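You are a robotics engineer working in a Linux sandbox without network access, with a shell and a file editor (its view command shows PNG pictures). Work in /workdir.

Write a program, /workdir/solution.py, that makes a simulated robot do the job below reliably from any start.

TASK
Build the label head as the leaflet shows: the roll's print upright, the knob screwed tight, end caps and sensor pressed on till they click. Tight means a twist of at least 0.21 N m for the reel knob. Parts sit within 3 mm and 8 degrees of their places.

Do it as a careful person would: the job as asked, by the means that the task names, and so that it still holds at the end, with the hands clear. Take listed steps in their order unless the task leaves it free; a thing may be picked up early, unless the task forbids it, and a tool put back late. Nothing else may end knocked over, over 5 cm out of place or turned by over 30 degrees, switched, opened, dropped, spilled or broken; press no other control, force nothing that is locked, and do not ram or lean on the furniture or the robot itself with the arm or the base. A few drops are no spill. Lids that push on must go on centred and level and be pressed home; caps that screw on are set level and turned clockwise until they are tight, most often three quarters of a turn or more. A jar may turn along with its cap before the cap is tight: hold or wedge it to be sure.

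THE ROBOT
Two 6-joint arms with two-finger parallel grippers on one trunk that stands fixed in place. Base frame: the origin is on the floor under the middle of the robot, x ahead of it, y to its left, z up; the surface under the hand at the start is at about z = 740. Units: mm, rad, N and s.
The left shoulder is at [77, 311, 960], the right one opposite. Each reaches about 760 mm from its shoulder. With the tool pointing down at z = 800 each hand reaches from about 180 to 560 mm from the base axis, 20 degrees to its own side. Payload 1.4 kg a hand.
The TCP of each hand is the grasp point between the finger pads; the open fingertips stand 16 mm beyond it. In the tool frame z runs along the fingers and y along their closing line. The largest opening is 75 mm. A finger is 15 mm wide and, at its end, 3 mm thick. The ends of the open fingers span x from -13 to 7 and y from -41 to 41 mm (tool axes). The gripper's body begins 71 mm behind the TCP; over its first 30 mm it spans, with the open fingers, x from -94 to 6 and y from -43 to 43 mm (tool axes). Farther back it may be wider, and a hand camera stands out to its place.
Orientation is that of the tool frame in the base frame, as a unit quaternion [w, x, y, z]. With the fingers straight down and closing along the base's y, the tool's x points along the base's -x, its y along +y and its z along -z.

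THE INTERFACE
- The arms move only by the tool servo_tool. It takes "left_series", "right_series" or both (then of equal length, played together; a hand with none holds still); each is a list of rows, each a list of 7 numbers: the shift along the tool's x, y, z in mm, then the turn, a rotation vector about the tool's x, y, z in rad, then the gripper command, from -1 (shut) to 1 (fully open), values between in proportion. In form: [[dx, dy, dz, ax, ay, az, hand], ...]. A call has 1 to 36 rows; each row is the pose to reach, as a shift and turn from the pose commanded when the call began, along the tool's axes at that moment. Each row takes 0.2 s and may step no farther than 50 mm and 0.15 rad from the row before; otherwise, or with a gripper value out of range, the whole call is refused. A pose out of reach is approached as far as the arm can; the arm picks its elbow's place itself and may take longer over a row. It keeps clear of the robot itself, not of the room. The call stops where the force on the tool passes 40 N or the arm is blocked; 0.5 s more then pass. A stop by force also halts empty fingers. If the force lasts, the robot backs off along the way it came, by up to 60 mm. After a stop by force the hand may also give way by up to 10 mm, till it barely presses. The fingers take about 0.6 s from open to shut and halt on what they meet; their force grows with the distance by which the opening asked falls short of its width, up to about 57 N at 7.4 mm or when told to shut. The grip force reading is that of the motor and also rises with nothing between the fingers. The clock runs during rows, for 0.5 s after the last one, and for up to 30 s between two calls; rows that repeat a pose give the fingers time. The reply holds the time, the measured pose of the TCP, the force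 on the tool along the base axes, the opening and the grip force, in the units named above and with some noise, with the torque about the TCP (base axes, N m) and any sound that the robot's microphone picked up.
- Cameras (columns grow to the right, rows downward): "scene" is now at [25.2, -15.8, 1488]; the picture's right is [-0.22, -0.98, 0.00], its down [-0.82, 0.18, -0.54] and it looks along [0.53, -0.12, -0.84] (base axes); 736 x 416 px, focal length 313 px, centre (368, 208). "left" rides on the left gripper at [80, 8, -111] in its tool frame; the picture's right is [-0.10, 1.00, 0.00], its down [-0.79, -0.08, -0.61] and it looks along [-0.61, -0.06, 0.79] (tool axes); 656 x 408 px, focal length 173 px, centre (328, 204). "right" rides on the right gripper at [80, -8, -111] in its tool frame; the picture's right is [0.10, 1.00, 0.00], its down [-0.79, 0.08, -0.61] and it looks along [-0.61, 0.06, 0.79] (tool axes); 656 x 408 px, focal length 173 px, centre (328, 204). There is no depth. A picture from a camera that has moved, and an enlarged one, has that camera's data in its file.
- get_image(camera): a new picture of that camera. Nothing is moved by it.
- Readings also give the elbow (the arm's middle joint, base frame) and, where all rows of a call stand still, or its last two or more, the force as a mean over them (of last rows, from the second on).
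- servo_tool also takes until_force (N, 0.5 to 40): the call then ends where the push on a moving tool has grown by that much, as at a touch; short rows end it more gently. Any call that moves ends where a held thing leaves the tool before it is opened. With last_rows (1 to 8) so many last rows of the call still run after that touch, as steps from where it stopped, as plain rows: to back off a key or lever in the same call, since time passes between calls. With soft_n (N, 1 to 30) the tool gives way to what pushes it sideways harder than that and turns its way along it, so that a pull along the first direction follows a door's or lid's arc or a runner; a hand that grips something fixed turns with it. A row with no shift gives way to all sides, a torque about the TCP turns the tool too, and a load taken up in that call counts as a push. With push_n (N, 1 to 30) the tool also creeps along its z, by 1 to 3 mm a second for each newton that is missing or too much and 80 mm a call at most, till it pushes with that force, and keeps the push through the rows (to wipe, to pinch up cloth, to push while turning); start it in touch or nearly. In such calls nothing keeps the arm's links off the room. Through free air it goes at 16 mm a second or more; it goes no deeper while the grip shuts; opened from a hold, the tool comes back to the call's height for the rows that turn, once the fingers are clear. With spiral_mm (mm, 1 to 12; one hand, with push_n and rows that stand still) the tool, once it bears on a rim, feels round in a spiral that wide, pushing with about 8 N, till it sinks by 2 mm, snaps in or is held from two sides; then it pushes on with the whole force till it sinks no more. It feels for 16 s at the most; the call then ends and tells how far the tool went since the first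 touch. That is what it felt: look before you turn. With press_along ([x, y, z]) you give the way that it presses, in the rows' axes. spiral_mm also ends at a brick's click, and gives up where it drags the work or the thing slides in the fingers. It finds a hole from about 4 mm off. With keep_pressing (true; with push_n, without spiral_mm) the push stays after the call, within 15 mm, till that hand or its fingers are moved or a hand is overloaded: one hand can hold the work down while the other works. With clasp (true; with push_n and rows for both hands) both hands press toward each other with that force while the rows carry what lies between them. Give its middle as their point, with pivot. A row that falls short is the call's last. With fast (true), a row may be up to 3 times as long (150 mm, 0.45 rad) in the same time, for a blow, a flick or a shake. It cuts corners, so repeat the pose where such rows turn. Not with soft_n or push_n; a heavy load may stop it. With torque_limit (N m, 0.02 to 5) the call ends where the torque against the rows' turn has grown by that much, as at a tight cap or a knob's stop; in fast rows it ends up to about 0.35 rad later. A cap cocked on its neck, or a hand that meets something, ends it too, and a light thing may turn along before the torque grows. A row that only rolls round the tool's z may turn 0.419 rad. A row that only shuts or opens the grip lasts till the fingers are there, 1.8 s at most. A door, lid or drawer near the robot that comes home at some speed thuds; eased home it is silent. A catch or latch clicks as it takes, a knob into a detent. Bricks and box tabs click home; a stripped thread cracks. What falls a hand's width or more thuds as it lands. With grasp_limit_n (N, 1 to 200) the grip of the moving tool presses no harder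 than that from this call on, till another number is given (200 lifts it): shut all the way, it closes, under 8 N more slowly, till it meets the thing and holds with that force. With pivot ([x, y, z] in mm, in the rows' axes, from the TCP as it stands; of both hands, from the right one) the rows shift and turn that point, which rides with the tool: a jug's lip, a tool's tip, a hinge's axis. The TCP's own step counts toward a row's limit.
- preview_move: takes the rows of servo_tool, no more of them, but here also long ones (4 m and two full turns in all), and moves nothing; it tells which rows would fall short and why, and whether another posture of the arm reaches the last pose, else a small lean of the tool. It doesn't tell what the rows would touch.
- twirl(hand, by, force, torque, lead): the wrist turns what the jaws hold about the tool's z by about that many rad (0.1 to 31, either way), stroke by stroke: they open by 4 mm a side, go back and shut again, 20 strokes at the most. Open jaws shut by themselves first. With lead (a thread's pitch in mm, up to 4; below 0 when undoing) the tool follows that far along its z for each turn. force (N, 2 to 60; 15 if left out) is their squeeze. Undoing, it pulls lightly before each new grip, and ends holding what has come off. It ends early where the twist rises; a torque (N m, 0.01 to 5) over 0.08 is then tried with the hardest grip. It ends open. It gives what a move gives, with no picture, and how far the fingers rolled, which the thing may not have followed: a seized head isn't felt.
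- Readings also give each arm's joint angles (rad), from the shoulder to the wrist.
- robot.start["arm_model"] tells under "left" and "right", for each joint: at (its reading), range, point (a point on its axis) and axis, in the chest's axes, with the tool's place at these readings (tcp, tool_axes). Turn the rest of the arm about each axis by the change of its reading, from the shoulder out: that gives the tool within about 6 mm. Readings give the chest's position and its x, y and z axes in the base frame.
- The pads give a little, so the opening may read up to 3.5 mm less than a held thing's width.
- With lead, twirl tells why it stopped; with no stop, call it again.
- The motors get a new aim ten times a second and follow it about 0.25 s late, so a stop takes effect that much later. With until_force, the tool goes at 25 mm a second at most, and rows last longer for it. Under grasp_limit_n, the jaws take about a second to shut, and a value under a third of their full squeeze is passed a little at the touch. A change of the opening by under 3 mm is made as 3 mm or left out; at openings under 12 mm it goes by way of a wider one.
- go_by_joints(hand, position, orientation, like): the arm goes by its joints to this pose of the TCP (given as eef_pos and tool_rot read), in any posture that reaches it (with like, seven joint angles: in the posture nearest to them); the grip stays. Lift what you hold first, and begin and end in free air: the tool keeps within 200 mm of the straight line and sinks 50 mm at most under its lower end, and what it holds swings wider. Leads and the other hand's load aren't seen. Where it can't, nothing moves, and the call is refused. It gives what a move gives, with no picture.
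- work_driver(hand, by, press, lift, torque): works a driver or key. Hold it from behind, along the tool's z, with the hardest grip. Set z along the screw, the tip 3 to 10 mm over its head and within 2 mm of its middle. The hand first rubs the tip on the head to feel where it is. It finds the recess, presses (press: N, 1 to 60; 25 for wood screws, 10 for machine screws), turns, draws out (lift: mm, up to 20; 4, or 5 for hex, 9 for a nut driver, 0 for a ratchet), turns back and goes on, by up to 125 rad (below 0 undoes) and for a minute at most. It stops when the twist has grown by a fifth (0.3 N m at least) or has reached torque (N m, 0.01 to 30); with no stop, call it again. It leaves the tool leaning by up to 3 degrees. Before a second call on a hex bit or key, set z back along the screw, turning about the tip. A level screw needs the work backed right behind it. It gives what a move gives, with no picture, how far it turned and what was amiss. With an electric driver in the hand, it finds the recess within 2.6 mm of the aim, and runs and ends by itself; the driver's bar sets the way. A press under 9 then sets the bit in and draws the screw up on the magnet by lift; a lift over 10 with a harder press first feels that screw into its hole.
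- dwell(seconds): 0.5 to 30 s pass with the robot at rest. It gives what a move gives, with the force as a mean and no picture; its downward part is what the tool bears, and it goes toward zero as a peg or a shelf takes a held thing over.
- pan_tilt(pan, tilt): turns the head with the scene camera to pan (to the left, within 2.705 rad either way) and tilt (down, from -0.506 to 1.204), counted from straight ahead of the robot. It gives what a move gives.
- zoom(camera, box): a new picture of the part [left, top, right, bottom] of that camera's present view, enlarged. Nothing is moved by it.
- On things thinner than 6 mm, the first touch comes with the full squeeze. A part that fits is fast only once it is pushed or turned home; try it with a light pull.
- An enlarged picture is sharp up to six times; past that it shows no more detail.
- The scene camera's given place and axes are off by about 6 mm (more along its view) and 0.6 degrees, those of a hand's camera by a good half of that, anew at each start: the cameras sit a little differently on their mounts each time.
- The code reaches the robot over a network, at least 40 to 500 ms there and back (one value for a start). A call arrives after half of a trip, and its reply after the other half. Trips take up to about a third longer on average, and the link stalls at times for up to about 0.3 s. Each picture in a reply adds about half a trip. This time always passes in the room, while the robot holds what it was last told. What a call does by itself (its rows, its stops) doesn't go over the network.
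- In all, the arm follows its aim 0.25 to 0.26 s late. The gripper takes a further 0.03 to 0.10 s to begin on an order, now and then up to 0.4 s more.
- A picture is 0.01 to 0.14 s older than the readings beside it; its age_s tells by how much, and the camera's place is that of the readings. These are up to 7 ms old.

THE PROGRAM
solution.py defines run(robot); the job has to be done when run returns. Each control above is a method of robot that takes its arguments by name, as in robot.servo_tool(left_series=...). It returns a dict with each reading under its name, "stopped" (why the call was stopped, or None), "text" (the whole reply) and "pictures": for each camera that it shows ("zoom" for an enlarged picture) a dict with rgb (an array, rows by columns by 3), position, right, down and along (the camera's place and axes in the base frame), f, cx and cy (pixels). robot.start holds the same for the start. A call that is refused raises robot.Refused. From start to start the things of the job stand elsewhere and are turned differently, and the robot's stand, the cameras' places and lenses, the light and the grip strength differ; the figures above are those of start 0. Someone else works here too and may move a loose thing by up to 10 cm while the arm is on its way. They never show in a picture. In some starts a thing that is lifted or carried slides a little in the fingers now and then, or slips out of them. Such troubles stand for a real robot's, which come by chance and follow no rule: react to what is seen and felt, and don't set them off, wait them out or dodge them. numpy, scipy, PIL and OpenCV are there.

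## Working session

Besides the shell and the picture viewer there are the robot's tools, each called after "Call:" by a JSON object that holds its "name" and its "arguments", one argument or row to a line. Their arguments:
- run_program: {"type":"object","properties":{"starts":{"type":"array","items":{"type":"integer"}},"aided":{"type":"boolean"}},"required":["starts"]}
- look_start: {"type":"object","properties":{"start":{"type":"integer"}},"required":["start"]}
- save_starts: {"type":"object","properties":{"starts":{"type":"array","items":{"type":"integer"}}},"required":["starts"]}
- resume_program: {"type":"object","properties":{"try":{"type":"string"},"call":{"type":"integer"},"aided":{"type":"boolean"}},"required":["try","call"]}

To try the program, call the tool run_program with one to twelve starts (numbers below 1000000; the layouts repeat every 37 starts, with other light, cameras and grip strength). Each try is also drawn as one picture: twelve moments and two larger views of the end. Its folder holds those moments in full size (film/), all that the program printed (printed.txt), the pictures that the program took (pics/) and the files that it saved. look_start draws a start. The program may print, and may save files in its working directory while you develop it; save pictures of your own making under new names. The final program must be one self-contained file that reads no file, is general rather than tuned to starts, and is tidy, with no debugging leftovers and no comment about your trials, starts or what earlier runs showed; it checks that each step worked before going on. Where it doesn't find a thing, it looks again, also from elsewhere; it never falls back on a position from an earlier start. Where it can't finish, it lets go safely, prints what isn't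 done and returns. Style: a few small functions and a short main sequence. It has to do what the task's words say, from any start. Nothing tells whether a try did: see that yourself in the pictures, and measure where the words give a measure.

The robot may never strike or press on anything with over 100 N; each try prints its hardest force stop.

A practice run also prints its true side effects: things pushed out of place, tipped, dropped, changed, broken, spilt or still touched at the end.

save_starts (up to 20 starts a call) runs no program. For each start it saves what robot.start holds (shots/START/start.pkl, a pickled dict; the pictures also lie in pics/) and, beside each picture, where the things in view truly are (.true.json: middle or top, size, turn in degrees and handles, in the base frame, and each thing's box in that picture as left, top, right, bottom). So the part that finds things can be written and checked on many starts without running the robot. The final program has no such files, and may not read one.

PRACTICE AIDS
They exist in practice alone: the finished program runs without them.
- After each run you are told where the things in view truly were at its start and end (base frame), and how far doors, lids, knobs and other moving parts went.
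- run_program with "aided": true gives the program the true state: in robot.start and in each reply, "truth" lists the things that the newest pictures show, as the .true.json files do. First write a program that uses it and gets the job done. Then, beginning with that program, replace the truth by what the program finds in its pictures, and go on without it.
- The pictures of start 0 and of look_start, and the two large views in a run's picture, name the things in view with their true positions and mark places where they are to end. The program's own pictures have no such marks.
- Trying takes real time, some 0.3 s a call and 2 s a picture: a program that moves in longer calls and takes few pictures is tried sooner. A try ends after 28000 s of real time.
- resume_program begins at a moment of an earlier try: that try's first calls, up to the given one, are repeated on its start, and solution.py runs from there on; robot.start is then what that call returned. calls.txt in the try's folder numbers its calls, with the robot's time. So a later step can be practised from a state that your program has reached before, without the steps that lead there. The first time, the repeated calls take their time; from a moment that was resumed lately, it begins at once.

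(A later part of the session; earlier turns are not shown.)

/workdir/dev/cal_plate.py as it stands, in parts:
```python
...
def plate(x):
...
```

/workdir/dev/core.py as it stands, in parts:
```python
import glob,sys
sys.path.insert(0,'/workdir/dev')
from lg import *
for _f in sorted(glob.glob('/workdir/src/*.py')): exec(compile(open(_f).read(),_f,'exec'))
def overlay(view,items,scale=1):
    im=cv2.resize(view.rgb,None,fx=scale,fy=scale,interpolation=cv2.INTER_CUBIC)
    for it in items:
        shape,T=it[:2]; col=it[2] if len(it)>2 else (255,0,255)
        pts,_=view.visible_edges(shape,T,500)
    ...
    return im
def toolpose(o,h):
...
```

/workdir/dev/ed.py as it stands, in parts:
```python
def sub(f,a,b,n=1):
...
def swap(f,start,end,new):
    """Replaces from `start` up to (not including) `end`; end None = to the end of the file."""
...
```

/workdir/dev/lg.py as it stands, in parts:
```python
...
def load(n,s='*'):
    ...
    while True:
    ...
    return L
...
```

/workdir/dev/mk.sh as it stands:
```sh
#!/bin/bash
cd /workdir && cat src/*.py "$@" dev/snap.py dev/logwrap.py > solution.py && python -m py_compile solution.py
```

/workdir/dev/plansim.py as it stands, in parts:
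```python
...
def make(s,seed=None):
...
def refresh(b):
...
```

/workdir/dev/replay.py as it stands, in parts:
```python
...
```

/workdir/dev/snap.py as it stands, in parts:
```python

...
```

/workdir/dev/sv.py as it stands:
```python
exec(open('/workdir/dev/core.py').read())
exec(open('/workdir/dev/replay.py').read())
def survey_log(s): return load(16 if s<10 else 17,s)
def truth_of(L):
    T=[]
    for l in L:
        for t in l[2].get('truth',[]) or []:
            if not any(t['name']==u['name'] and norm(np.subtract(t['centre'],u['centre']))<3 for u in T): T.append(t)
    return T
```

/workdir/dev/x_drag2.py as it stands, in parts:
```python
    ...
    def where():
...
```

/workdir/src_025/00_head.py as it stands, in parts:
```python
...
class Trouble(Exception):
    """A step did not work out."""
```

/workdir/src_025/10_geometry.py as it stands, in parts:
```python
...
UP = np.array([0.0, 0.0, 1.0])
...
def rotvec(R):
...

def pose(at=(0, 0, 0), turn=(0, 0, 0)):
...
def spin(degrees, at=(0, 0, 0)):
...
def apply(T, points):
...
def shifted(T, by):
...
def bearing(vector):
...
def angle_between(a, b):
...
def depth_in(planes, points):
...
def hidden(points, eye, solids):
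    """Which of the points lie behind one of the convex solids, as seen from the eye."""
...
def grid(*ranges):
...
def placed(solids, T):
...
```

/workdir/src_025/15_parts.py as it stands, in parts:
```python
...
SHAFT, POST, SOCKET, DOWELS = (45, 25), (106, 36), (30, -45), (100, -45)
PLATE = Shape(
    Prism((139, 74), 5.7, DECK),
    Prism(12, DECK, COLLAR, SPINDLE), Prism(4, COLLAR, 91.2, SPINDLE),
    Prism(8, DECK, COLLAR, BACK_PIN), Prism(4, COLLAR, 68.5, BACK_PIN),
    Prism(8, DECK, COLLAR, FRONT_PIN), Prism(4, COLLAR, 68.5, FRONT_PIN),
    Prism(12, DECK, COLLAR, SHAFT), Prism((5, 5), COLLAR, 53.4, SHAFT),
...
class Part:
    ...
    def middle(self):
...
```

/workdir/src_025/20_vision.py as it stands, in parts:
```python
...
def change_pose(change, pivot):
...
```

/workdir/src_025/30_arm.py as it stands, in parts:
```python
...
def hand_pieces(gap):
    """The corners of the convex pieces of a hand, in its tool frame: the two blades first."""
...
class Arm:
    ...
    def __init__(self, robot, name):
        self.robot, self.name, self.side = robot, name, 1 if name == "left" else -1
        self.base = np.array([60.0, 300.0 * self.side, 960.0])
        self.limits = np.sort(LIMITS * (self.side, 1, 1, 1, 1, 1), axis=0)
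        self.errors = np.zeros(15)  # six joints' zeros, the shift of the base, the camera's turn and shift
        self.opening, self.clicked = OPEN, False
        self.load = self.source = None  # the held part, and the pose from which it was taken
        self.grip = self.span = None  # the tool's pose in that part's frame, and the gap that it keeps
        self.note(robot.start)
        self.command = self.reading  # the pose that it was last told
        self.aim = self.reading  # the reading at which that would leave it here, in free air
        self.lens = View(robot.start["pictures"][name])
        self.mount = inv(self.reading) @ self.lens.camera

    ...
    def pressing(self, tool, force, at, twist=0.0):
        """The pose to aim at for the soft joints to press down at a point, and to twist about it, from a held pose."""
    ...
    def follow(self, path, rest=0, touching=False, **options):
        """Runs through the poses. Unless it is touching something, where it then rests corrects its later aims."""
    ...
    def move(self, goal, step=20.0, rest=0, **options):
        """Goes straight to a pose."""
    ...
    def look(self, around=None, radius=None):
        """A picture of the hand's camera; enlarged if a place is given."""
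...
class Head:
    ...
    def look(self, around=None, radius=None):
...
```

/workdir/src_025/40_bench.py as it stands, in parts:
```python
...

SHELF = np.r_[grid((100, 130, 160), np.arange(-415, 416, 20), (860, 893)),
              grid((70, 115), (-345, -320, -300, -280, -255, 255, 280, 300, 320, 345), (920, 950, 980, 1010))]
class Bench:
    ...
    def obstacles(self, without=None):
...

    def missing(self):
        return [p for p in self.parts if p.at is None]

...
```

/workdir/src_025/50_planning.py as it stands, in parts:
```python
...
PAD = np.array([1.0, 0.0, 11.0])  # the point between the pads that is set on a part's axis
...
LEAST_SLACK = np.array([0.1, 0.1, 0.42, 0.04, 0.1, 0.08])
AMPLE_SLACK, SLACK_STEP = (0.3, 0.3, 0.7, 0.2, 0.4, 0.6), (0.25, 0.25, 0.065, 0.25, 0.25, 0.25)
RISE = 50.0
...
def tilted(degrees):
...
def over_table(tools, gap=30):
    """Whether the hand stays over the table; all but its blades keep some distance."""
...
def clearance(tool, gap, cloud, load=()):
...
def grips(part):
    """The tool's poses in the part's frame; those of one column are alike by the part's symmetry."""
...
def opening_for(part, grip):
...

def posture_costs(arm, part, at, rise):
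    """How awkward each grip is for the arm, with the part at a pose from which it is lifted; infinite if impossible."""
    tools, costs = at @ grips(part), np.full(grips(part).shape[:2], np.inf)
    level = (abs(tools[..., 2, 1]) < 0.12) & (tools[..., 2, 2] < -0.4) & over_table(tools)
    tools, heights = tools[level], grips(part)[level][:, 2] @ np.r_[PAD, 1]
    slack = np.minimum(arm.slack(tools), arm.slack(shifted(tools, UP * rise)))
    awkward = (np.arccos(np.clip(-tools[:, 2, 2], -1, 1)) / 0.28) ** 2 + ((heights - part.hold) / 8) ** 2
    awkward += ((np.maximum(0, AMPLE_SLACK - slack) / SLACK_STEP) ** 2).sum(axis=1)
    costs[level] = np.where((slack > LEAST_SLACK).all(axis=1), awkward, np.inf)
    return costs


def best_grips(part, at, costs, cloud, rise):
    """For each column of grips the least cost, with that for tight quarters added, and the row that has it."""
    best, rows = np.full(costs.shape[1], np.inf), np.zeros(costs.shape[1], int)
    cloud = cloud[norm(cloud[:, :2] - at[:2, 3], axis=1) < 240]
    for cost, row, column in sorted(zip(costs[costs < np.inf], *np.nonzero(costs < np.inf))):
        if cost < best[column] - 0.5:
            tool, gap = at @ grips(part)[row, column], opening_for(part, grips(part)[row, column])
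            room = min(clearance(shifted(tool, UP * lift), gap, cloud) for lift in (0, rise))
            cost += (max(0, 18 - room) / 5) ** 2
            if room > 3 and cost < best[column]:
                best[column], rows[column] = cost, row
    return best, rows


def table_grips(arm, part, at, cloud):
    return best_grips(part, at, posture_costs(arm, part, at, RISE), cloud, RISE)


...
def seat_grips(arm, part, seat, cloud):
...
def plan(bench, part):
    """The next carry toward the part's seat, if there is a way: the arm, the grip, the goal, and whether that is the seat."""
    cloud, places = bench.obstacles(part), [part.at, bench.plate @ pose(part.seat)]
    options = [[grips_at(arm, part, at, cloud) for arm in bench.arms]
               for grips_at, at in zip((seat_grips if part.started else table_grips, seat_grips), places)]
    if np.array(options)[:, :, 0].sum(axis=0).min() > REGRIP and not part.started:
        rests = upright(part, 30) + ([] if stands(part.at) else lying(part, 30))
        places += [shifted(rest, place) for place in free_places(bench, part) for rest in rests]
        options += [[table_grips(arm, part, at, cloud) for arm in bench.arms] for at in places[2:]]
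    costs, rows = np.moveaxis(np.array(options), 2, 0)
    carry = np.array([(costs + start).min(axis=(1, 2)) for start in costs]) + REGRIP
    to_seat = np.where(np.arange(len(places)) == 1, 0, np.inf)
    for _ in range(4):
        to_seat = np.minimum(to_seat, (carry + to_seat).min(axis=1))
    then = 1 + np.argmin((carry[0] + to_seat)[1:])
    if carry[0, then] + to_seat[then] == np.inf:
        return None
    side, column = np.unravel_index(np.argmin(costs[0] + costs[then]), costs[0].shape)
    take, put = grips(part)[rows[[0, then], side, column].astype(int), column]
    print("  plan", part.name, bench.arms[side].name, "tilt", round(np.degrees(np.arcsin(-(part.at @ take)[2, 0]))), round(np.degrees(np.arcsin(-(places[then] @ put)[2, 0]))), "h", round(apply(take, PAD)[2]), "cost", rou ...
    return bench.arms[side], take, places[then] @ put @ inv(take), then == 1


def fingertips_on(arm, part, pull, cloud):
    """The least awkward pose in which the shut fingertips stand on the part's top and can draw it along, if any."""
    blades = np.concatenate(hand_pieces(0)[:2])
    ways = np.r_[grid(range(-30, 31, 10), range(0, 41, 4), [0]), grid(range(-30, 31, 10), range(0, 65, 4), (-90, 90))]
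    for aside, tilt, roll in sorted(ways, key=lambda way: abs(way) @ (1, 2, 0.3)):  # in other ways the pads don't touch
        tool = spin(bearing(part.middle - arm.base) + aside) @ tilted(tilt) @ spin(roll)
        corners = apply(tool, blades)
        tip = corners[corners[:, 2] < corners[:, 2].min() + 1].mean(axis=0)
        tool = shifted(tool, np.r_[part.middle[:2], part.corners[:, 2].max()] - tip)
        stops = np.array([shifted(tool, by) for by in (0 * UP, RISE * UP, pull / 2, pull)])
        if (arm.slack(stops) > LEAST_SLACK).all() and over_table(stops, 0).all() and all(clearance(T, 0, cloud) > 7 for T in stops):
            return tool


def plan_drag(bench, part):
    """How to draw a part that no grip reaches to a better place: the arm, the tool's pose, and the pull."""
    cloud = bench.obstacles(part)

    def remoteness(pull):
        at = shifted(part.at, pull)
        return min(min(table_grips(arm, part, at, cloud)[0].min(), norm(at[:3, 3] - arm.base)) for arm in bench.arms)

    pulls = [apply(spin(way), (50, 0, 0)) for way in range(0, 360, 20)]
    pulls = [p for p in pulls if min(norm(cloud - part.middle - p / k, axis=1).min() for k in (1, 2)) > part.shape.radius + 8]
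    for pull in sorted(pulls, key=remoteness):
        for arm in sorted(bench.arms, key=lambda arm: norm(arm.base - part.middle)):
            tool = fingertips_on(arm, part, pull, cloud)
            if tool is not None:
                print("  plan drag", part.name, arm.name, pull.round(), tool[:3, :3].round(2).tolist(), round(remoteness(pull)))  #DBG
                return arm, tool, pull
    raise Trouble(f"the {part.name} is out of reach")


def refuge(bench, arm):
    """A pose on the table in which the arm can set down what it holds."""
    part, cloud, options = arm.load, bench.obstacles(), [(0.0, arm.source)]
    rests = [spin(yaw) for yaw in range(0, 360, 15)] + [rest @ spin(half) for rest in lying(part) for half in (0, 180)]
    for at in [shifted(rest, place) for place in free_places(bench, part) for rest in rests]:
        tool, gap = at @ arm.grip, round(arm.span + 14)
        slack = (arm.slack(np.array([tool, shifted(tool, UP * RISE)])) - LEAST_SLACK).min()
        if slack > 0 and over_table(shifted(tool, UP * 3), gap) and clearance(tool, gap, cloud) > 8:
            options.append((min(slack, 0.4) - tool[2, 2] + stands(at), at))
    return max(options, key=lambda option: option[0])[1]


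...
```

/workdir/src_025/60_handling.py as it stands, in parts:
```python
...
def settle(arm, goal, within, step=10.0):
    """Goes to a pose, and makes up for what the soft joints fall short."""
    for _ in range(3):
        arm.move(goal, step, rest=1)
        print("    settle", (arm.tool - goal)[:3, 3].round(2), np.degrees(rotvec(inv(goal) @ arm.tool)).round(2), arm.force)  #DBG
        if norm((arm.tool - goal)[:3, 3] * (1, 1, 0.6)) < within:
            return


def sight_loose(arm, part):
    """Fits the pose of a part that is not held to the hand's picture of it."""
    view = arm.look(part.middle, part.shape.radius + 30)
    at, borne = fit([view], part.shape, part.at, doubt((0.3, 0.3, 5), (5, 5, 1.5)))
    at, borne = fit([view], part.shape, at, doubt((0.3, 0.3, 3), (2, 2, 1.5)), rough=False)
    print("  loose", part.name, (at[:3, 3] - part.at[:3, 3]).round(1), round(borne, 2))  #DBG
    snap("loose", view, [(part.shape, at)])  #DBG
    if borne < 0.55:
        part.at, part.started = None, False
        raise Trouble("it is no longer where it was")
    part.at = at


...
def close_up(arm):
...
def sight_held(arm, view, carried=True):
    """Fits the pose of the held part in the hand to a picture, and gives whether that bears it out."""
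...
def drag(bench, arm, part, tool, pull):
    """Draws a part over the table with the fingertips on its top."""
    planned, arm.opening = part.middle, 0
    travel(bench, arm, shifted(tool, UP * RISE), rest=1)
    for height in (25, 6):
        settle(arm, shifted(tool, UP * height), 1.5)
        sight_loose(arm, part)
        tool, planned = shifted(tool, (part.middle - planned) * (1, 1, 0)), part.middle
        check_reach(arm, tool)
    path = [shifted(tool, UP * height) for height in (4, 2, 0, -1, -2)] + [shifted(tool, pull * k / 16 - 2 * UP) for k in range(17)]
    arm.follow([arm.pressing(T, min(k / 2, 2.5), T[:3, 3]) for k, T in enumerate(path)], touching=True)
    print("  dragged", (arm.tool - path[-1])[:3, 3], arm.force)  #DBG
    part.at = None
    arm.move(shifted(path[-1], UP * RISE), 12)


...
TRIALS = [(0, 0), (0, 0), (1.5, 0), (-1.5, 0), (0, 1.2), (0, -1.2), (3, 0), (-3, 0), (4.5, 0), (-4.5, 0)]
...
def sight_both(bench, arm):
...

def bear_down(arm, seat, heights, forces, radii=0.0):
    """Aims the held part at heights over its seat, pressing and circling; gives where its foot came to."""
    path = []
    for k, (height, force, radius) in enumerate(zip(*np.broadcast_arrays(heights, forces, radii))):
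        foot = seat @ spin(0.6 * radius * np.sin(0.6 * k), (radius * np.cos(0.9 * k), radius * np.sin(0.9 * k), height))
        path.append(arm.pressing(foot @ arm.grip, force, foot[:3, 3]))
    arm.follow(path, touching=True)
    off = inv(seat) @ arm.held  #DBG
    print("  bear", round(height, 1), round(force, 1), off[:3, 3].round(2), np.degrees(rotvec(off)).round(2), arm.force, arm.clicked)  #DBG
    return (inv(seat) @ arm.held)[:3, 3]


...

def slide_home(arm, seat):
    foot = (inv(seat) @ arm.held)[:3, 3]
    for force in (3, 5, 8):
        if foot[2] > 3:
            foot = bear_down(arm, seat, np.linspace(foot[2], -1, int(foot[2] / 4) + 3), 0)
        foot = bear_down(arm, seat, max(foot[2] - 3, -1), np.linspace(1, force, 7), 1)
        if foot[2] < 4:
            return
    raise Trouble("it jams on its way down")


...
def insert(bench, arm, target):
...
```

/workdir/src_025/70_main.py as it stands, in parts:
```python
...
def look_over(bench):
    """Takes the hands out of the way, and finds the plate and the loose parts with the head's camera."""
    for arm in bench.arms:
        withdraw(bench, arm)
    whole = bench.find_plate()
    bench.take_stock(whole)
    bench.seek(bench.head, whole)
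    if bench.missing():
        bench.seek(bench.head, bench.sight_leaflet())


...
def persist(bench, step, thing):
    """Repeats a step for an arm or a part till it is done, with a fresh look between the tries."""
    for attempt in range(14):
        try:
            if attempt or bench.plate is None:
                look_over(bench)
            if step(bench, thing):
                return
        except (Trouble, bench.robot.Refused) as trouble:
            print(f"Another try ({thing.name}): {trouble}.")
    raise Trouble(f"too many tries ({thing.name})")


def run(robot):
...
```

```bash
cd /workdir && cat > dev/x_corner.py <<'EOF'

_engage = engage
def engage(bench, arm, on_plate):
    if arm.load.name != "gap sensor":
        return _engage(bench, arm, on_plate)
    over = arm.load.over
    hover = pose(UP * (over + 4))
    seat0 = sight_both(bench, arm) @ on_plate
    settle(arm, seat0 @ hover @ arm.grip, 1.5, 8)
    seat0 = sight_both(bench, arm) @ on_plate
    for off in [(0,0),(2,0),(-2,0),(0,2),(0,-2),(2,2),(-2,-2),(2,-2),(-2,2),(0,0)]:
        seat = seat0 @ pose((*off, 0))
        side = np.array([np.sign(arm.grip[0, 2]), -on_plate[1, 1].round(), 0])
        corner = side * (16.8, 8.8, 0)
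        rows = np.arange(30)
        def foot(k):
            tilt = np.interp(k, (19, 26), (1, 0))
            slide = np.interp(k, (9, 17, 24, 29), (-3.5, 5, 5, 0))
            height = over + np.interp(k, (0, 8), (3, -4))
            return seat @ pose(corner + side * slide + UP * height, tilt * np.radians((-9 * side[1], 4.5 * side[0], 0))) @ pose(-corner)
        settle(arm, foot(0) @ arm.grip, 1.5, 8)
        for a, b in ((0, 10), (10, 19), (19, 30)):
            arm.follow([arm.pressing(foot(k) @ arm.grip, np.interp(k, (14, 26), (0, 3)), foot(k)[:3, 3]) for k in range(a, b)], touching=True)
            at = inv(seat0) @ arm.held
            print("   stage", b, (apply(at, corner) - corner).round(1), np.degrees(rotvec(at)).round(1), arm.force)
        print("RESULT", off, side, at[:3, 3].round(1), at[2, 3] < over - 2.7)
        arm.move(seat0 @ hover @ arm.grip, 5)
        settle(arm, seat0 @ pose(UP * 25) @ arm.grip, 3, 8)
        sight_held(arm, close_up(arm))
    raise SystemExit
EOF
dev/mk.sh dev/x_corner.py && echo "026_start10 752" > dev/resume.txt && grep -n "snap 1[0-9][0-9] held" runs/026_start15/printed.txt | tail -20; grep -n "plan gap" runs/026_start15/printed.txt runs/026_start6/printed.txt
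```

```text
514:    snap 111 held call 523
528:    snap 114 held call 541
531:    snap 115 held call 544
547:    snap 118 held call 564
550:    snap 119 held call 568
555:    snap 121 held call 571
567:    snap 123 held call 581
575:    snap 125 held call 587
583:    snap 127 held call 593
593:    snap 129 held call 601
602:    snap 131 held call 608
613:    snap 133 held call 617
622:    snap 135 held call 624
633:    snap 137 held call 633
643:    snap 139 held call 641
652:    snap 141 held call 648
666:    snap 144 held call 664
669:    snap 145 held call 668
675:    snap 147 held call 672
685:    snap 149 held call 680
runs/026_start15/printed.txt:502:  plan gap sensor right tilt 36 36 h 24 cost 10.2 46.2 from [ 632. -373.  749.] to [340. -12. 749.]
runs/026_start15/printed.txt:519:  plan gap sensor left tilt 54 -36 h 29 cost 21.1 16.4 from [343. -10. 749.] to [324. -92. 740.]
runs/026_start15/printed.txt:536:  plan gap sensor right tilt 12 12 h 22 cost 2.4 0.0 from [324. -95. 740.] to [ 422. -137.  756.]
runs/026_start15/printed.txt:657:  plan gap sensor right tilt 12 12 h 22 cost 2.4 0.0 from [ 396. -341.  740.] to [ 422. -137.  756.]
runs/026_start6/printed.txt:572:  plan gap sensor right tilt 54 -36 h 22 cost 18.9 15.3 from [ 647. -197.  749.] to [360.   0. 740.]
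runs/026_start6/printed.txt:589:  plan gap sensor left tilt 6 6 h 22 cost 1.3 0.0 from [361.  -0. 740.] to [475.  46. 756.]
```

Call:
{"name": "resume_program", "arguments": {
  "try": "026_start10",
  "call": 752,
  "aided": true
}}

```text
start 10: the program ran to its end; ended at 1610 s after 92 calls; force stops 0; side effects: lh core on the floor; lh sensor is still touched; picture: runs/028_start10/film.png
truly, at the start (base frame, mm): label head plate middle [579.0, -122.0, 786.0], turned 1.0 degrees; reel hub middle [543.0, 151.0, 762.0], turned -61.0 degrees; narrow label roll middle [451.0, 309.0, 760.0], turned 47.0 degrees; reel disc middle [374.0, 70.0, 747.0], turned -60.0 degrees; guide roller middle [447.0, 380.0, 761.0], turned 125.0 degrees; guide roller middle [662.0, 65.0, 761.0], turned -168.0 degrees; drive roller middle [381.0, -303.0, 761.0], turned 55.0 degrees; card core middle [403.0, -234.0, 761.0], turned -13.0 degrees; peel block middle [470.0, -387.0, 761.0], turned -156.0 degrees; reel knob middle [639.0, 195.0, 748.0], turned 150.0 degrees; end cap middle [471.0, -2.0, 747.0], turned 91.0 degrees; gap sensor middle [526.0, -262.0, 749.0], turned -34.0 degrees
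truly, at the end (base frame, mm): label head plate middle [525.0, -100.0, 786.0], turned 1.0 degrees; reel hub middle [434.0, -82.0, 781.0], turned -150.0 degrees; narrow label roll middle [433.0, -82.0, 782.0], turned 65.0 degrees; reel disc middle [434.0, -82.0, 811.0], turned 173.0 degrees; guide roller middle [496.0, -145.0, 780.0], turned -87.0 degrees; guide roller middle [512.0, -60.0, 780.0], turned 150.0 degrees; drive roller middle [569.0, -74.0, 780.0], turned 2.0 degrees; peel block middle [626.0, -143.0, 777.0], turned -179.0 degrees; reel knob middle [434.0, -82.0, 827.0], turned 152.0 degrees; end cap middle [496.0, -146.0, 808.0], turned -13.0 degrees; end cap middle [498.0, -42.0, 765.0], turned 107.0 degrees; gap sensor middle [555.0, -145.0, 800.0], turned -179.0 degrees; label head leaflet middle [866.0, 15.0, 873.0], turned -82.0 degrees
.......................................................................................................................................................................................................................................................................................................................................................................................................................................................................................................................................................................................................................................................................................................................................................................................................................................................................................................................................................................................................................................................................................................................................................................................................................................................................................................................................................................................................................................................................................................................................................................................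............................................................................................................................................................................................................................................................................................................................................................................................................................................................................................................................................................................................................................................................................................................................................................................................................................................................................................................................................................................................................
```

```bash
cd /workdir && sed -n '/LIVE FROM/,$p' runs/028_start10/printed.txt | grep -v "settle\|snap" | cut -c1-130 | head -70
```

```text
=== LIVE FROM HERE
  held gap sensor [1.91 0.03 4.71] [ 0.1  -1.05  0.01] 4.1 0.8 0.8
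  plate [ 1.7   0.92 -0.13] [ 0.14 -0.15 -0.  ] 0.86
  held gap sensor [ 0.73 -0.13 -1.6 ] [ 0.07 -0.58 -0.16] 0.3 0.82 0.79
  plate [ 0.49 -0.94 -0.23] [ 0.06 -0.18  0.03] 0.93
   stage 10 [ 2.5 -3.6  6.6] [-9.  -4.4 -0.2] [-0.6 -0.2  0. ]
   stage 19 [-2.   0.1  2.8] [-9.3 -4.9  0.1] [1.2 1.4 3. ]
   stage 30 [ 1.  -2.4  3.2] [-0.7 -0.5  0.2] [4.1 1.3 4.5]
RESULT (0, 0) [-1.  1.  0.] [ 1.  -2.3  3.4] True
  held gap sensor [0.13 0.03 0.04] [-0.17  0.41  0.14] 0.2 0.79 0.81
   stage 10 [ 6.9 -4.4  6.5] [-9.3 -4.6  0.1] [2.  0.2 2.2]
   stage 19 [-0.6  0.3  2.5] [-9.7 -4.8  0.2] [3.  2.4 1.5]
   stage 30 [ 1.7 -2.5  2.9] [-1.1 -0.4  0.3] [4. 1. 5.]
RESULT (2, 0) [-1.  1.  0.] [ 1.7 -2.4  3.2] True
  held gap sensor [ 0.27 -0.04 -0.58] [ 0.08 -0.17  0.01] 0.1 0.81 0.81
   stage 10 [ 1.8 -3.5  6.7] [-9.  -4.5  0.1] [ 0.8 -0.1  2.2]
   stage 19 [-2.9 -0.2  2.8] [-9.3 -5.2 -0. ] [-2.   0.2  0.6]
   stage 30 [ 0.9 -2.   3. ] [-0.5 -0.8  0. ] [3.1 0.  3.6]
RESULT (-2, 0) [-1.  1.  0.] [ 0.9 -2.   3.3] True
  held gap sensor [ 0.16 -0.01 -0.21] [ 0.03  0.07 -0.03] 0.0 0.8 0.8
   stage 10 [ 3.1 -1.4  6.9] [-9.  -4.4  0.2] [-0.7  0.3  0.7]
   stage 19 [-1.2  0.3  3.5] [-9.8 -4.9  0.4] [-2.   1.5 -0.3]
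   stage 30 [ 0.8 -0.7  2.4] [-1.1 -0.7  0.4] [0.6 0.1 4.7]
RESULT (0, 2) [-1.  1.  0.] [ 0.9 -0.6  2.7] True
  held gap sensor [ 0.21 -0.02 -0.41] [ 0.06 -0.07 -0.02] 0.0 0.8 0.78
   stage 10 [ 3.  -5.2  7.3] [-9.  -4.4 -0.2] [2.3 0.4 1.1]
   stage 19 [-1.7 -0.5  3. ] [-9.5 -5.1  0.3] [ 0.1  0.7 -0.3]
   stage 30 [ 1.4 -2.3  2.9] [-0.6 -0.4  0.3] [2.  0.7 5. ]
RESULT (0, -2) [-1.  1.  0.] [ 1.5 -2.2  3.1] True
  held gap sensor [-0.54  0.02  1.3 ] [-0.27  0.56  0.11] 0.2 0.75 0.77
   stage 10 [ 6.1 -1.9  6.4] [-9.1 -4.7 -0.1] [0.9 1.  1.6]
   stage 19 [-0.2  0.3  2.3] [-9.9 -4.8  0.3] [1.3 1.1 1.5]
   stage 30 [ 1.9 -1.1  2.6] [-1.1 -0.3  0.4] [ 1.2 -0.2  3.9]
RESULT (2, 2) [-1.  1.  0.] [ 2.  -1.   2.8] True
  held gap sensor [-0.94  0.03  1.8 ] [-0.16  0.33  0.1 ] 0.1 0.78 0.77
   stage 10 [ 1.9 -4.9  6.3] [-8.6 -4.5 -0.2] [-0.7 -0.2  1. ]
   stage 19 [-1.   0.1  2.9] [-9.  -5.4  0. ] [-1.5  0.3  0. ]
   stage 30 [ 1.1 -2.2  1.8] [-0.7 -1.2  0.2] [0.9 0.3 3.7]
RESULT (-2, -2) [-1.  1.  0.] [ 1.1 -2.1  2.3] True
  held gap sensor [-0.77  0.07  1.22] [ 0.01 -0.03 -0.14] 0.0 0.78 0.78
   stage 10 [ 6.8 -4.4  5.9] [-9.  -4.9 -0.2] [ 2.1 -0.4  1.4]
   stage 19 [-0.3 -0.2  1.9] [-9.3 -5.   0.1] [0.7 1.1 0.6]
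   stage 30 [ 1.9 -1.9  1.7] [-0.7 -0.5  0.3] [ 1.1 -0.9  4.3]
RESULT (2, -2) [-1.  1.  0.] [ 2.  -1.8  1.9] True
  held gap sensor [-0.51  0.06  0.78] [ 0.39 -0.04 -0.25] 0.0 0.75 0.74
   stage 10 [ 0.1 -0.9  3.3] [-9.3 -4.5  0.2] [ 0.2  0.6 -0.1]
   stage 19 [-1.4  0.6  1.6] [-9.9 -5.9  0.3] [-3.3  0.7  0.1]
   stage 30 [ 0.7 -0.7  1.6] [-1.3 -1.   0.5] [1.2 1.4 4.3]
RESULT (-2, 2) [-1.  1.  0.] [ 0.8 -0.5  2.1] True
  held gap sensor [-0.56  0.03  1.05] [ 0.01  0.17 -0.05] 0.1 0.72 0.75
   stage 10 [ 2.6 -4.2  5.8] [-8.9 -4.5  0.2] [1.4 0.7 1.6]
   stage 19 [-0.8  0.6  3.2] [-9.3 -5.3  0.3] [-1.3  0.1 -0.1]
   stage 30 [ 1.4 -1.6  1.7] [-0.7 -0.8  0.3] [1.3 0.4 3.4]
RESULT (0, 0) [-1.  1.  0.] [ 1.5 -1.5  2. ] True
  held gap sensor [-0.48  0.05  0.77] [-0.31 -0.04  0.28] 0.1 0.77 0.77
cpu 69.824719646
..................................................................................................................................
```

```bash
cd /workdir && cat dev/ed.py && cat > dev/e1.py <<'EOF'
import sys; sys.path.insert(0, "dev")
from ed import *
# ---- bench
sub("40_bench", 'SHELF = np.r_[grid((100, 130, 160), np.arange(-415, 416, 20), (860, 893)),', 'SHELF = np.r_[grid((100, 133, 166), np.arange(-415, 416, 20), np.arange(805, 906, 20)),')
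sub("40_bench", '''    def missing(self):''', '''    def solids_near(self, part):
        """The solids of the plate and of the other parts that may hide a part, a little enlarged."""
        things = [(PLATE, self.plate)] + [(p.shape, p.at) for p in self.parts if p.at is not None and p is not part]
        solids = [planes - (0, 0, 0, 2) for shape, at in things for planes in placed(shape.solids, at)]
        return [planes for planes in solids if depth_in(planes, part.middle) > -150]

    def missing(self):''')
sub("30_arm", '''        self.grip = self.span = None  # the tool's pose in that part's frame, and the gap that it keeps
''', '''        self.grip = self.span = None  # the tool's pose in that part's frame, and the gap that it keeps
        self.failures = []  # the poses at which the present step has gone wrong
''')
# ---- planning
swap("50_planning", "def posture_costs", "def best_grips", '''def awkwardness(arm, tools, rise):
    """How awkward each pose is for the arm, which also rises from it; infinite if impossible."""
    slack = np.minimum(arm.slack(tools), arm.slack(shifted(tools, UP * rise)))
    costs = (np.arccos(np.clip(-tools[:, 2, 2], -1, 1)) / 0.28) ** 2
    costs += ((np.maximum(0, AMPLE_SLACK - slack) / SLACK_STEP) ** 2).sum(axis=1)
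    for failure in arm.failures:
        costs += 12 * (norm((tools - failure)[:, :2, 3], axis=1) < 40) * ((tools * failure)[:, :3, :3].sum(axis=(1, 2)) > 2.94)
    return np.where((slack > LEAST_SLACK).all(axis=1), costs, np.inf)


def shade(part, eyes, solids):
    """The share of the part that the solids hide from each of the eyes."""
    return np.mean([hidden(eyes, point, solids) for point in [*part.corners[::5], part.middle]], axis=0)


def posture_costs(arm, part, at, rise):
    """How awkward each grip is, with the part at a pose from which it is lifted."""
    tools, costs = at @ grips(part), np.full(grips(part).shape[:2], np.inf)
    level = (abs(tools[..., 2, 1]) < 0.12) & (tools[..., 2, 2] < -0.4) & over_table(tools)
    heights = grips(part)[level][:, 2] @ np.r_[PAD, 1]
    costs[level] = awkwardness(arm, tools[level], rise) + ((heights - part.hold) / 8) ** 2
    return costs


''')
sub("50_planning", "for lift in (0, rise))\n            cost +=", "for lift in (0, rise / 2, rise))\n            cost +=")
sub("50_planning", '''def table_grips(arm, part, at, cloud):
    return best_grips(part, at, posture_costs(arm, part, at, RISE), cloud, RISE)
''', '''def table_grips(arm, part, at, cloud, blinds=()):
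    """The best grips of a part on the table; the hand's camera should see it past the blinds."""
    costs = posture_costs(arm, part, at, RISE)
    if blinds:
        eyes = (at @ grips(part)[costs < np.inf] @ arm.mount)[:, :3, 3]
        costs[costs < np.inf] += 60 * shade(part, eyes + UP * RISE, blinds) ** 2 + 10 * shade(part, eyes, blinds) ** 2
    return best_grips(part, at, costs, cloud, RISE)
''')
sub("50_planning", '''    options = [[grips_at(arm, part, at, cloud) for arm in bench.arms]
               for grips_at, at in zip((seat_grips if part.started else table_grips, seat_grips), places)]
''', '''    options = [[seat_grips(arm, part, part.at, cloud) if part.started else
                table_grips(arm, part, part.at, cloud, bench.solids_near(part)) for arm in bench.arms],
               [seat_grips(arm, part, places[1], cloud) for arm in bench.arms]]
''')
swap("50_planning", "def fingertips_on", "def plan_drag", '''def fingertips_on(arm, part, pull, cloud):
    """The least awkward pose in which the shut fingertips can draw the part along, if there is any."""
    blades, top, tools = np.concatenate(hand_pieces(0)[:2]), part.corners[:, 2].max(), []
    rim = part.corners[part.corners[:, 2] > top - 1] - part.middle
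    for aside, tilt, roll in grid(range(-30, 31, 10), range(0, 65, 4), (-90, 0, 90)):
        heading = spin(bearing(part.middle - arm.base) + aside)
        tool, ahead = heading @ tilted(tilt) @ spin(roll), heading[:3, 0]
        corners = apply(tool, blades)
        tool = shifted(tool, np.r_[part.middle[:2], top] - corners[corners[:, 2] < corners[:, 2].min() + 1].mean(axis=0))
        if roll == 0 and tilt <= 40:  # the pads stand on the middle of its top
            tools.append(tool)
        elif tilt > 40 and angle_between(ahead, -pull) < 25:  # the tips hook over its far edge
            tools.append(shifted(tool, ahead * ((rim @ ahead).max() + 3.5)))
    costs = awkwardness(arm, np.array(tools), RISE) + awkwardness(arm, shifted(np.array(tools), pull), 0)
    for k in np.argsort(costs)[:np.isfinite(costs).sum()]:
        stops = np.array([shifted(tools[k], by) for by in (0 * UP, RISE * UP, pull / 2, pull)])
        if over_table(stops, 0).all() and all(clearance(T, 0, cloud) > 7 for T in stops):
            return tools[k]


''')
sub("50_planning", "slack = (arm.slack(np.array([tool, shifted(tool, UP * RISE)])) - LEAST_SLACK).min()", "slack = (arm.slack(np.array([tool, shifted(tool, UP * RISE)])) - LEAST_SLACK).min()")
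# ---- handling
sub("60_handling", '''        if norm((arm.tool - goal)[:3, 3] * (1, 1, 0.6)) < within:
            return
''', '''        miss = norm((arm.tool - goal)[:3, 3] * (1, 1, 0.6))
        if miss < within:
            break
    if miss > 8:
        raise Trouble(f"something is in the way of the {arm.name} hand")
''')
sub("60_handling", '''def sight_loose(arm, part):
    """Fits the pose of a part that is not held to the hand's picture of it."""
    view = arm.look(part.middle, part.shape.radius + 30)
''', '''def sight_loose(bench, arm, part):
    """Fits the pose of a part that is not held to the hand's picture of it, unless others hide it."""
    view, blinds = arm.look(part.middle, part.shape.radius + 30), bench.solids_near(part)
    if shade(part, view.camera[None, :3, 3], blinds)[0] > 0.55:
        print("  loose", part.name, "hidden")  #DBG
        return
    view.blinds += blinds
''')
import re
p = "src/60_handling.py"; s = open(p).read(); s = s.replace("sight_loose(arm, part)", "sight_loose(bench, arm, part)"); open(p, "w").write(s)
sub("60_handling", '"""Draws a part over the table with the fingertips on its top."""', '"""Draws a part over the table with the fingertips."""')
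swap("60_handling", "def bear_down", "def slide_home", '''def guide(arm, seat, feet, forces):
    """Aims the held part at poses in its seat's frame, pressing down; gives where its foot came to."""
    arm.follow([arm.pressing(seat @ foot @ arm.grip, force, (seat @ foot)[:3, 3]) for foot, force in zip(feet, forces)],
               touching=True)
    off = inv(seat) @ arm.held  #DBG
    print("  bear", round(feet[-1][2, 3], 1), round(forces[-1], 1), off[:3, 3].round(2), np.degrees(rotvec(off)).round(2), arm.force, arm.clicked)  #DBG
    return (inv(seat) @ arm.held)[:3, 3]


def bear_down(arm, seat, heights, forces, radii=0.0):
    """Aims the held part at heights over its seat, pressing and circling; gives where its foot came to."""
    heights, forces, radii = np.broadcast_arrays(heights, forces, radii)
    feet = [spin(0.6 * radius * np.sin(0.6 * k), (radius * np.cos(0.9 * k), radius * np.sin(0.9 * k), height))
            for k, (height, radius) in enumerate(zip(heights, radii))]
    return guide(arm, seat, feet, forces)


def onto_pin(arm, seat):
    """Lets the held part down on the end of its pin, circling a little."""
    over, rows = arm.load.over, np.arange(22)
    settle(arm, seat @ pose(UP * (over + 4)) @ arm.grip, 1.0)
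    return bear_down(arm, seat, over + np.maximum(3 - rows, -3), np.interp(rows, (6, 21), (0, 3)),
                     np.interp(rows, (3, 16, 21), (0, 2, 0)))


def into_socket(arm, seat):
    """Dips a corner of the held part into its socket, slides it to the socket's corner and rights it there."""
    def foot(side, row):
        lean = np.radians((-9 * side[1], 4.5 * side[0], 0)) * np.interp(row, (19, 26), (1, 0))
        slide, height = np.interp(row, (9, 17, 24, 29), (-3.5, 5, 5, 0)), np.interp(row, (0, 8), (3, -4))
        return change_pose(np.r_[lean, side * slide + UP * (arm.load.over + height)], side * (*arm.load.shape.prisms[0].size, 0))

    sides, rows = grid((-1, 1), (-1, 1), [0]), np.arange(30)
    side = sides[np.argmin(awkwardness(arm, seat @ np.array([foot(side, 0) for side in sides]) @ arm.grip, 0))]
    settle(arm, seat @ foot(side, 0) @ arm.grip, 1.5, 8)
    return guide(arm, seat, [foot(side, row) for row in rows], np.interp(rows, (14, 26), (0, 3)))


def engage(bench, arm, on_plate):
    """Starts the held part on what takes it; gives its seat as this hand sees it."""
    part = arm.load
    hover, heading = pose(UP * (part.over + 4)), spin(bearing(arm.tool[:3, 1]) - 90)
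    seat = sight_both(bench, arm) @ on_plate
    for trial in TRIALS:
        offset = apply(heading, (*trial, 0))
        settle(arm, shifted(seat, offset) @ hover @ arm.grip, 1.5, 8)
        seat = shifted(sight_both(bench, arm) @ on_plate, offset)
        print("  off", trial, (inv(seat @ hover) @ arm.held)[:3, 3], np.degrees(rotvec(inv(seat) @ arm.held)), arm.slack(arm.tool)[2].round(2))  #DBG
        foot = (into_socket if part.seat[:2] == SOCKET else onto_pin)(arm, seat)
        if foot[2] < part.over - 2.7 and norm(foot[:2]) < 4:
            return seat
        arm.move(seat @ hover @ arm.grip, 5)
        seat = shifted(seat, -offset)
    raise Trouble("it does not go on")


''')
# ---- main
sub("70_main", '''    for attempt in range(14):
        try:''', '''    for arm in bench.arms:
        arm.failures = []
    for attempt in range(14):
        try:''')
sub("70_main", '''            print(f"Another try ({thing.name}): {trouble}.")
''', '''            print(f"Another try ({thing.name}): {trouble}.")
            for arm in bench.arms:
                arm.failures.append(arm.tool)
''')
EOF
python dev/e1.py && dev/mk.sh && cat dev/plansim.py | head -60
```

```text
def sub(f,a,b,n=1):
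    f='/workdir/src/'+f; s=open(f).read(); assert a in s,(f,a); open(f,'w').write(s.replace(a,b,n))
def swap(f,start,end,new):
    """Replaces from `start` up to (not including) `end`; end None = to the end of the file."""
    f='/workdir/src/'+f; s=open(f).read(); i=s.index(start); j=len(s) if end is None else s.index(end,i+1)
    open(f,'w').write(s[:i]+new+s[j:])Traceback (most recent call last):
  File "/workdir/dev/e1.py", line 4, in <module>
    sub("40_bench", 'SHELF = np.r_[grid((100, 130, 160), np.arange(-415, 416, 20), (860, 893)),', 'SHELF = np.r_[grid((100, 133, 166), np.arange(-415, 416, 20), np.arange(805, 906, 20)),')
    ~~~^^^^^^^^^^^^^^^^^^^^^^^^^^^^^^^^^^^^^^^^^^^^^^^^^^^^^^^^^^^^^^^^^^^^^^^^^^^^^^^^^^^^^^^^^^^^^^^^^^^^^^^^^^^^^^^^^^^^^^^^^^^^^^^^^^^^^^^^^^^^^^^^^^^^^^^^^^^^^^^^^^^^^^^^^^^^^^^^^^^^^
  File "/workdir/dev/ed.py", line 2, in sub
    f='/workdir/src/'+f; s=open(f).read(); assert a in s,(f,a); open(f,'w').write(s.replace(a,b,n))
                           ~~~~^^^
FileNotFoundError: [Errno 2] No such file or directory: '/workdir/src/40_bench'
```

```bash
cd /workdir && sed -i -E 's/(sub|swap)\("([0-9]+_[a-z]+)"/\1("\2.py"/' dev/e1.py && python dev/e1.py && dev/mk.sh && cat dev/plansim.py | head -70
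```

```text
exec(open('/workdir/dev/sv.py').read())
import io,contextlib,time
START=pickle.load(open('/workdir/shots/0/start.pkl','rb'))
def make(s,seed=None):
    st=pickle.load(open(f'/workdir/dev/state{s}.pkl','rb')); b=Bench(Fake(START,[])); b.plate,b.leaflet=st['plate'],st['leaflet']
    for p,at in zip(b.parts,st['at']): p.at=at
    if seed is not None:
        rng=np.random.default_rng(seed)
        for p in b.parts:
            for _ in range(50):
                at=change_pose(np.r_[0,0,rng.uniform(-3.2,3.2),rng.uniform(-75,75,2),0],p.middle)@p.at; m=apply(at,p.shape.middle)
                if m[0]>220 and min(norm(m-(77,311*k,960)) for k in (1,-1))<750 and norm((b.obstacles(p)[len(SHELF):]-m)[:,:2],axis=1).min()>p.shape.radius+22 and apply(inv(b.leaflet),m)[0]<0: p.at=at; break
    return b
def refresh(b):
    bare=np.ones(len(MAP),np.uint8); bare[(MAP[:,0]<215)|(abs(MAP[:,1])>560)|(MAP[:,0]>b.leaflet[0,3]-30)]=0
    loc=apply(inv(b.plate),MAP); bare[(abs(loc[:,0])<140)&(abs(loc[:,1])<75)]=0
    for p in b.parts: bare[norm((MAP-p.middle)[:,:2],axis=1)<p.shape.radius+5]=0
    b.free=cv2.distanceTransform(bare.reshape(MAP_SIZE),cv2.DIST_L2,3)*MAP_STEP
def simulate(b):
    out=[]
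    for p in b.parts:
        o=''
        for k in range(6):
            refresh(b); buf=io.StringIO()
            with contextlib.redirect_stdout(buf): step=plan(b,p)
            if not step:
                arm=min(b.arms,key=lambda arm:norm(arm.base-p.middle)); d=norm((p.middle-arm.base)[:2])
                try:
                    with contextlib.redirect_stdout(buf): arm,tool,pull=plan_drag(b,p)
                except Trouble: o+=f'FAIL:{p.name.split()[-1]}@{d:.0f}'; break
                p.at=shifted(p.at,pull); o+=f'DRAG:{p.name.split()[-1]}@{d:.0f}{arm.name[0]}{np.degrees(np.arccos(-tool[2,2])):.0f}/{tool[2,1]:.1f}/{bearing(pull):.0f} '; continue
            arm,grip,target,is_seat=step
            w=buf.getvalue().split(); o+=f"{arm.name[0]}{w[w.index('tilt')+1]}({float(w[w.index('cost')+1]):.0f})"
            p.at=target
            if is_seat: break
        p.done=True; p.at=b.plate@pose(p.seat); out.append(o)
    return ' '.join(out)
if __name__=='__main__':
    for a in sys.argv[1:]:
        s,*seed=map(int,a.split(':')); t0=time.time(); r=simulate(make(s,*seed)); print(a,f'{time.time()-t0:.0f}s',r,flush=True)
```

```bash
cd /workdir && ls dev/state*.pkl | tr '\n' ' '; (python dev/plansim.py 1 4 10 3 15 0:1 2:1 5:1 > /tmp/a.txt 2>&1 &  python dev/plansim.py 6:2 7:2 8:2 9:2 11:2 12:2 13:2 14:2 > /tmp/b.txt 2>&1; wait); cat /tmp/a.txt /tmp/b.txt
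```

```text
dev/state0.pkl dev/state1.pkl dev/state10.pkl dev/state11.pkl dev/state12.pkl dev/state13.pkl dev/state14.pkl dev/state15.pkl dev/state16.pkl dev/state17.pkl dev/state18.pkl dev/state19.pkl dev/state2.pkl dev/state3.pkl dev/state4.pkl dev/state5.pkl dev/state6.pkl dev/state7.pkl dev/state8.pkl dev/state9.pkl 1 16s l36(15) l24(7) l24(7) l24(27) FAIL:roller@685 l18(4) r24(60)l36(15) r36(15) r42(21) r42(23) r24(9) r-36(17)l30(10)
4 35s l0(0) l-6(1) l0(0) l0(9) r24(7) l0(1) r18(5) r0(0) l36(15) r0(0)l12(2) l42(24) r12(1)r48(16)r18(4)
10 17s l36(15) l0(0)r0(0) r0(0) l30(7)r6(9) l0(0)r24(7) l48(18)r-12(3) r24(7) DRAG:cap@736r64/-0.9/180 r54(24)r-6(3) r57(96) r42(29) r42(43) r48(16)r30(10)
3 11s r18(4) l0(0)r18(4) l0(0)r18(4) r42(36) r0(2) r24(7) DRAG:cap@607r32/0.0/-80 r36(20) r18(4) r0(0) r12(2) r0(0) r48(16)r12(2)
15 16s r24(7) l30(10) l30(11) l36(35) l42(14)r12(4) r36(16) r30(11) r30(11) r0(0) r0(1) r0(0) r30(7)l-39(16)r12(2)
0:1 13s r24(10) l30(10) l30(11) l-12(2)r30(28) l18(2)r24(8) l57(27)r0(0) l0(0)r18(5) r-6(3) r42(21) r12(2) r0(0) r-39(26)r12(2)
2:1 17s l0(0)r0(0) r30(13) r0(0) r-6(11) l0(0)r0(2) l30(10) r-12(3) r24(7) r0(0) r0(1) r-12(7) r18(3)l48(16)r12(2)
5:1 27s l0(0) l-12(6) l0(0) l0(9) l18(4) l0(0) r-6(1) r0(0) r0(0) r12(2) l24(20) r0(0)r-39(16)l6(1)
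6:2 21s l-6(2) l12(3) l-6(2) l30(21) l24(7) l0(0) r42(21) r30(10) r42(21) r30(15) r12(2) r42(14)l48(16)l6(1)
7:2 27s l0(0) l0(0) l0(0) l12(11) l36(20) l24(7) r0(0) r42(22) r24(7) r12(2) r12(2) DRAG:sensor@621r40/0.0/-160 r30(30)r-39(16)r6(1)
8:2 12s r24(7) l30(11) r18(5) r36(28) r0(1) l24(7) r24(7) r-12(15) r0(0) r30(11) r6(2) r-39(18)r6(1)
9:2 22s l-12(2) l0(0) l36(15) l0(9) l12(4) l0(0) r24(7) r0(0) r0(0) r6(1) r0(0) r-6(1)r-39(16)l6(1)
11:2 14s l0(0)r30(10) l0(0)r30(11) r36(15) l42(14)r36(35) r-6(3) l42(34) r0(0) r18(4) r51(21)r0(0) r0(1) r0(0) r-39(16)r12(2)
12:2 15s l36(15) r30(11) DRAG:disc@677r52/0.8/-140 r42(30) l42(45) l24(4)r24(8) l24(9) r42(22) r0(0) r0(0) r12(2) r0(0) r51(20)r48(16)r12(2)
13:2 19s l30(10) l42(25) r18(4) l42(39) r18(5) l30(11) FAIL:cap@683 r-12(6) r0(0) r6(1) r30(17) r0(0)l48(16)r12(2)
14:2 17s l-6(1) l30(11) r0(0) l51(20)r0(9) l24(7) r24(10) r0(0) r24(7) r30(10) r42(25) l60(37)r18(4) r-39(16)r6(1)
```

```bash
cd /workdir && cat dev/sv.py | head -20; grep "  plan" runs/026_start1/printed.txt | head -8 | cut -c1-150; cat > dev/t11.py <<'EOF'
src=open('/workdir/dev/plansim.py').read().split("if __name__")[0]; exec(src)
for s,seed,idx in ((1,None,4),(13,2,6)):
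    b=make(s,seed)
    for p in b.parts[:idx]: p.done=True; p.at=b.plate@pose(p.seat)
    p=b.parts[idx]; refresh(b); cloud=b.obstacles(p)
    print(p.name,p.middle, 'plate',b.plate[:3,3],bearing(b.plate[:,0]),'leaflet',b.leaflet[:3,3], apply(inv(b.plate),p.middle), apply(inv(b.leaflet),p.middle))
    for q in b.parts:
        if q is not p and norm(q.middle-p.middle)<150: print('   near',q.name,q.middle-p.middle)
    for arm in b.arms:
        c=posture_costs(arm,p,p.at,RISE); print(arm.name,norm((p.middle-arm.base)[:2]),np.isfinite(c).sum(),c.min(),table_grips(arm,p,p.at,cloud)[0].min(), seat_grips(arm,p,b.plate@pose(p.seat),cloud)[0].min())
EOF
python dev/t11.py
```

```text
exec(open('/workdir/dev/core.py').read())
exec(open('/workdir/dev/replay.py').read())
def survey_log(s): return load(16 if s<10 else 17,s)
def truth_of(L):
    T=[]
    for l in L:
        for t in l[2].get('truth',[]) or []:
            if not any(t['name']==u['name'] and norm(np.subtract(t['centre'],u['centre']))<3 for u in T): T.append(t)
    return T
  plan reel hub left tilt 36 36 h 24 cost 15.1 0.0 from [644. 401. 740.] to [570. 146. 759.]
  plan label roll left tilt 24 24 h 20 cost 6.7 0.0 from [439. 285. 740.] to [571. 145. 762.]
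  plan reel disc left tilt 24 24 h 12 cost 6.8 0.0 from [380.  -1. 740.] to [571. 146. 803.]
  plan reel knob left tilt 24 24 h 9 cost 26.7 0.0 from [428. 130. 740.] to [571. 147. 818.]
  plan back guide roller left tilt 57 57 h 32 cost 40.6 33.1 from [709.  86. 740.] to [ 396. -132.  740.]
  plan back guide roller left tilt 36 36 h 25 cost 19.1 0.0 from [ 398. -138.  740.] to [605.  74. 759.]
  plan front guide roller left tilt 18 18 h 18 cost 4.5 0.0 from [376.  88. 740.] to [520.  73. 759.]
  plan back end cap right tilt -6 -6 h 8 cost 0.8 29.2 from [ 558. -434.  740.] to [396. -12. 740.]
back guide roller [712.    90.   760.65] plate [571.  58. 740.] -78.0 leaflet [797.88 -98.19 740.15] [ -1.99 144.57  20.65] [-45.06 202.92   2.02]
left 684.9846713613379 59 12.100060243780039 inf 13.282553866370112
right 759.7394290149748 0 inf inf 62.366455120419374
back end cap [704.67 -74.02 747.  ] plate [ 484. -117.  740.] -90.0 leaflet [ 749.27 -116.97  740.25] [-42.98 220.67   7.  ] [-44.69  41.28 -13.38]
   near peel block [-95.87 -26.69  13.85]
left 745.3076367176668 0 inf inf 13.747722884400217
right 683.12598027836 6 11.569058934773816 inf 2.5177589769469444
```

```bash
cd /workdir && cat >> dev/t11.py <<'EOF'
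    for arm in b.arms:
        tools=p.at@grips(p); level=(abs(tools[...,2,1])<0.12)&(tools[...,2,2]<-0.3)&over_table(tools)
        out=[]
        for T,g in zip(tools[level],grips(p)[level]):
            sl=np.minimum(arm.slack(T),arm.slack(shifted(T,UP*RISE)))
            if (sl>LEAST_SLACK*(1,1,0.5,1,1,1)).all():
                out.append((round(min(clearance(shifted(T,UP*l),opening_for(p,g),cloud) for l in (0,25,50)),1),round(sl[2],2),round(np.degrees(np.arccos(-T[2,2]))),round(apply(g,PAD)[2]),round(bearing(T[:3,2])-bearing(p.middle-arm.base))))
        for lim in (0.42,0.35,0.3,0.21): print(arm.name,lim,[tuple(map(float,o)) for o in sorted([o for o in out if o[1]>lim],reverse=True)[:4]])
EOF
python dev/t11.py
```

```text
back guide roller [712.    90.   760.65] plate [571.  58. 740.] -78.0 leaflet [797.88 -98.19 740.15] [ -1.99 144.57  20.65] [-45.06 202.92   2.02]
left 684.9846713613379 59 12.100060243780039 inf 13.282553866370112
right 759.7394290149748 0 inf inf 62.366455120419374
left 0.42 [(0.8, 0.73, 60.0, 39.0, 20.0), (0.8, 0.63, 57.0, 32.0, 20.0), (0.8, 0.62, 57.0, 39.0, 20.0), (0.8, 0.5, 54.0, 25.0, 20.0)]
left 0.35 [(3.1, 0.41, 60.0, 39.0, 35.0), (0.8, 0.73, 60.0, 39.0, 20.0), (0.8, 0.63, 57.0, 32.0, 20.0), (0.8, 0.62, 57.0, 39.0, 20.0)]
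left 0.3 [(3.1, 0.41, 60.0, 39.0, 35.0), (0.8, 0.73, 60.0, 39.0, 20.0), (0.8, 0.63, 57.0, 32.0, 20.0), (0.8, 0.62, 57.0, 39.0, 20.0)]
left 0.21 [(3.1, 0.41, 60.0, 39.0, 35.0), (0.8, 0.73, 60.0, 39.0, 20.0), (0.8, 0.63, 57.0, 32.0, 20.0), (0.8, 0.62, 57.0, 39.0, 20.0)]
right 0.42 []
right 0.35 []
right 0.3 []
right 0.21 []
back end cap [704.67 -74.02 747.  ] plate [ 484. -117.  740.] -90.0 leaflet [ 749.27 -116.97  740.25] [-42.98 220.67   7.  ] [-44.69  41.28 -13.38]
   near peel block [-95.87 -26.69  13.85]
left 745.3076367176668 0 inf inf 13.747722884400217
right 683.12598027836 6 11.569058934773816 inf 2.5177589769469444
left 0.42 []
left 0.35 []
left 0.3 []
left 0.21 []
right 0.42 [(-0.1, 0.51, 51.0, 9.0, -10.0), (-0.2, 0.54, 51.0, 9.0, 5.0), (-1.7, 0.55, 54.0, 9.0, 20.0), (-7.4, 0.64, 54.0, 9.0, -10.0)]
right 0.35 [(0.7, 0.38, 51.0, 9.0, 20.0), (-0.1, 0.51, 51.0, 9.0, -10.0), (-0.2, 0.54, 51.0, 9.0, 5.0), (-1.7, 0.55, 54.0, 9.0, 20.0)]
right 0.3 [(7.4, 0.34, 48.0, 9.0, 5.0), (0.7, 0.38, 51.0, 9.0, 20.0), (-0.1, 0.51, 51.0, 9.0, -10.0), (-0.2, 0.54, 51.0, 9.0, 5.0)]
right 0.21 [(7.4, 0.34, 48.0, 9.0, 5.0), (2.2, 0.3, 48.0, 9.0, -10.0), (0.7, 0.38, 51.0, 9.0, 20.0), (-0.1, 0.51, 51.0, 9.0, -10.0)]
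```

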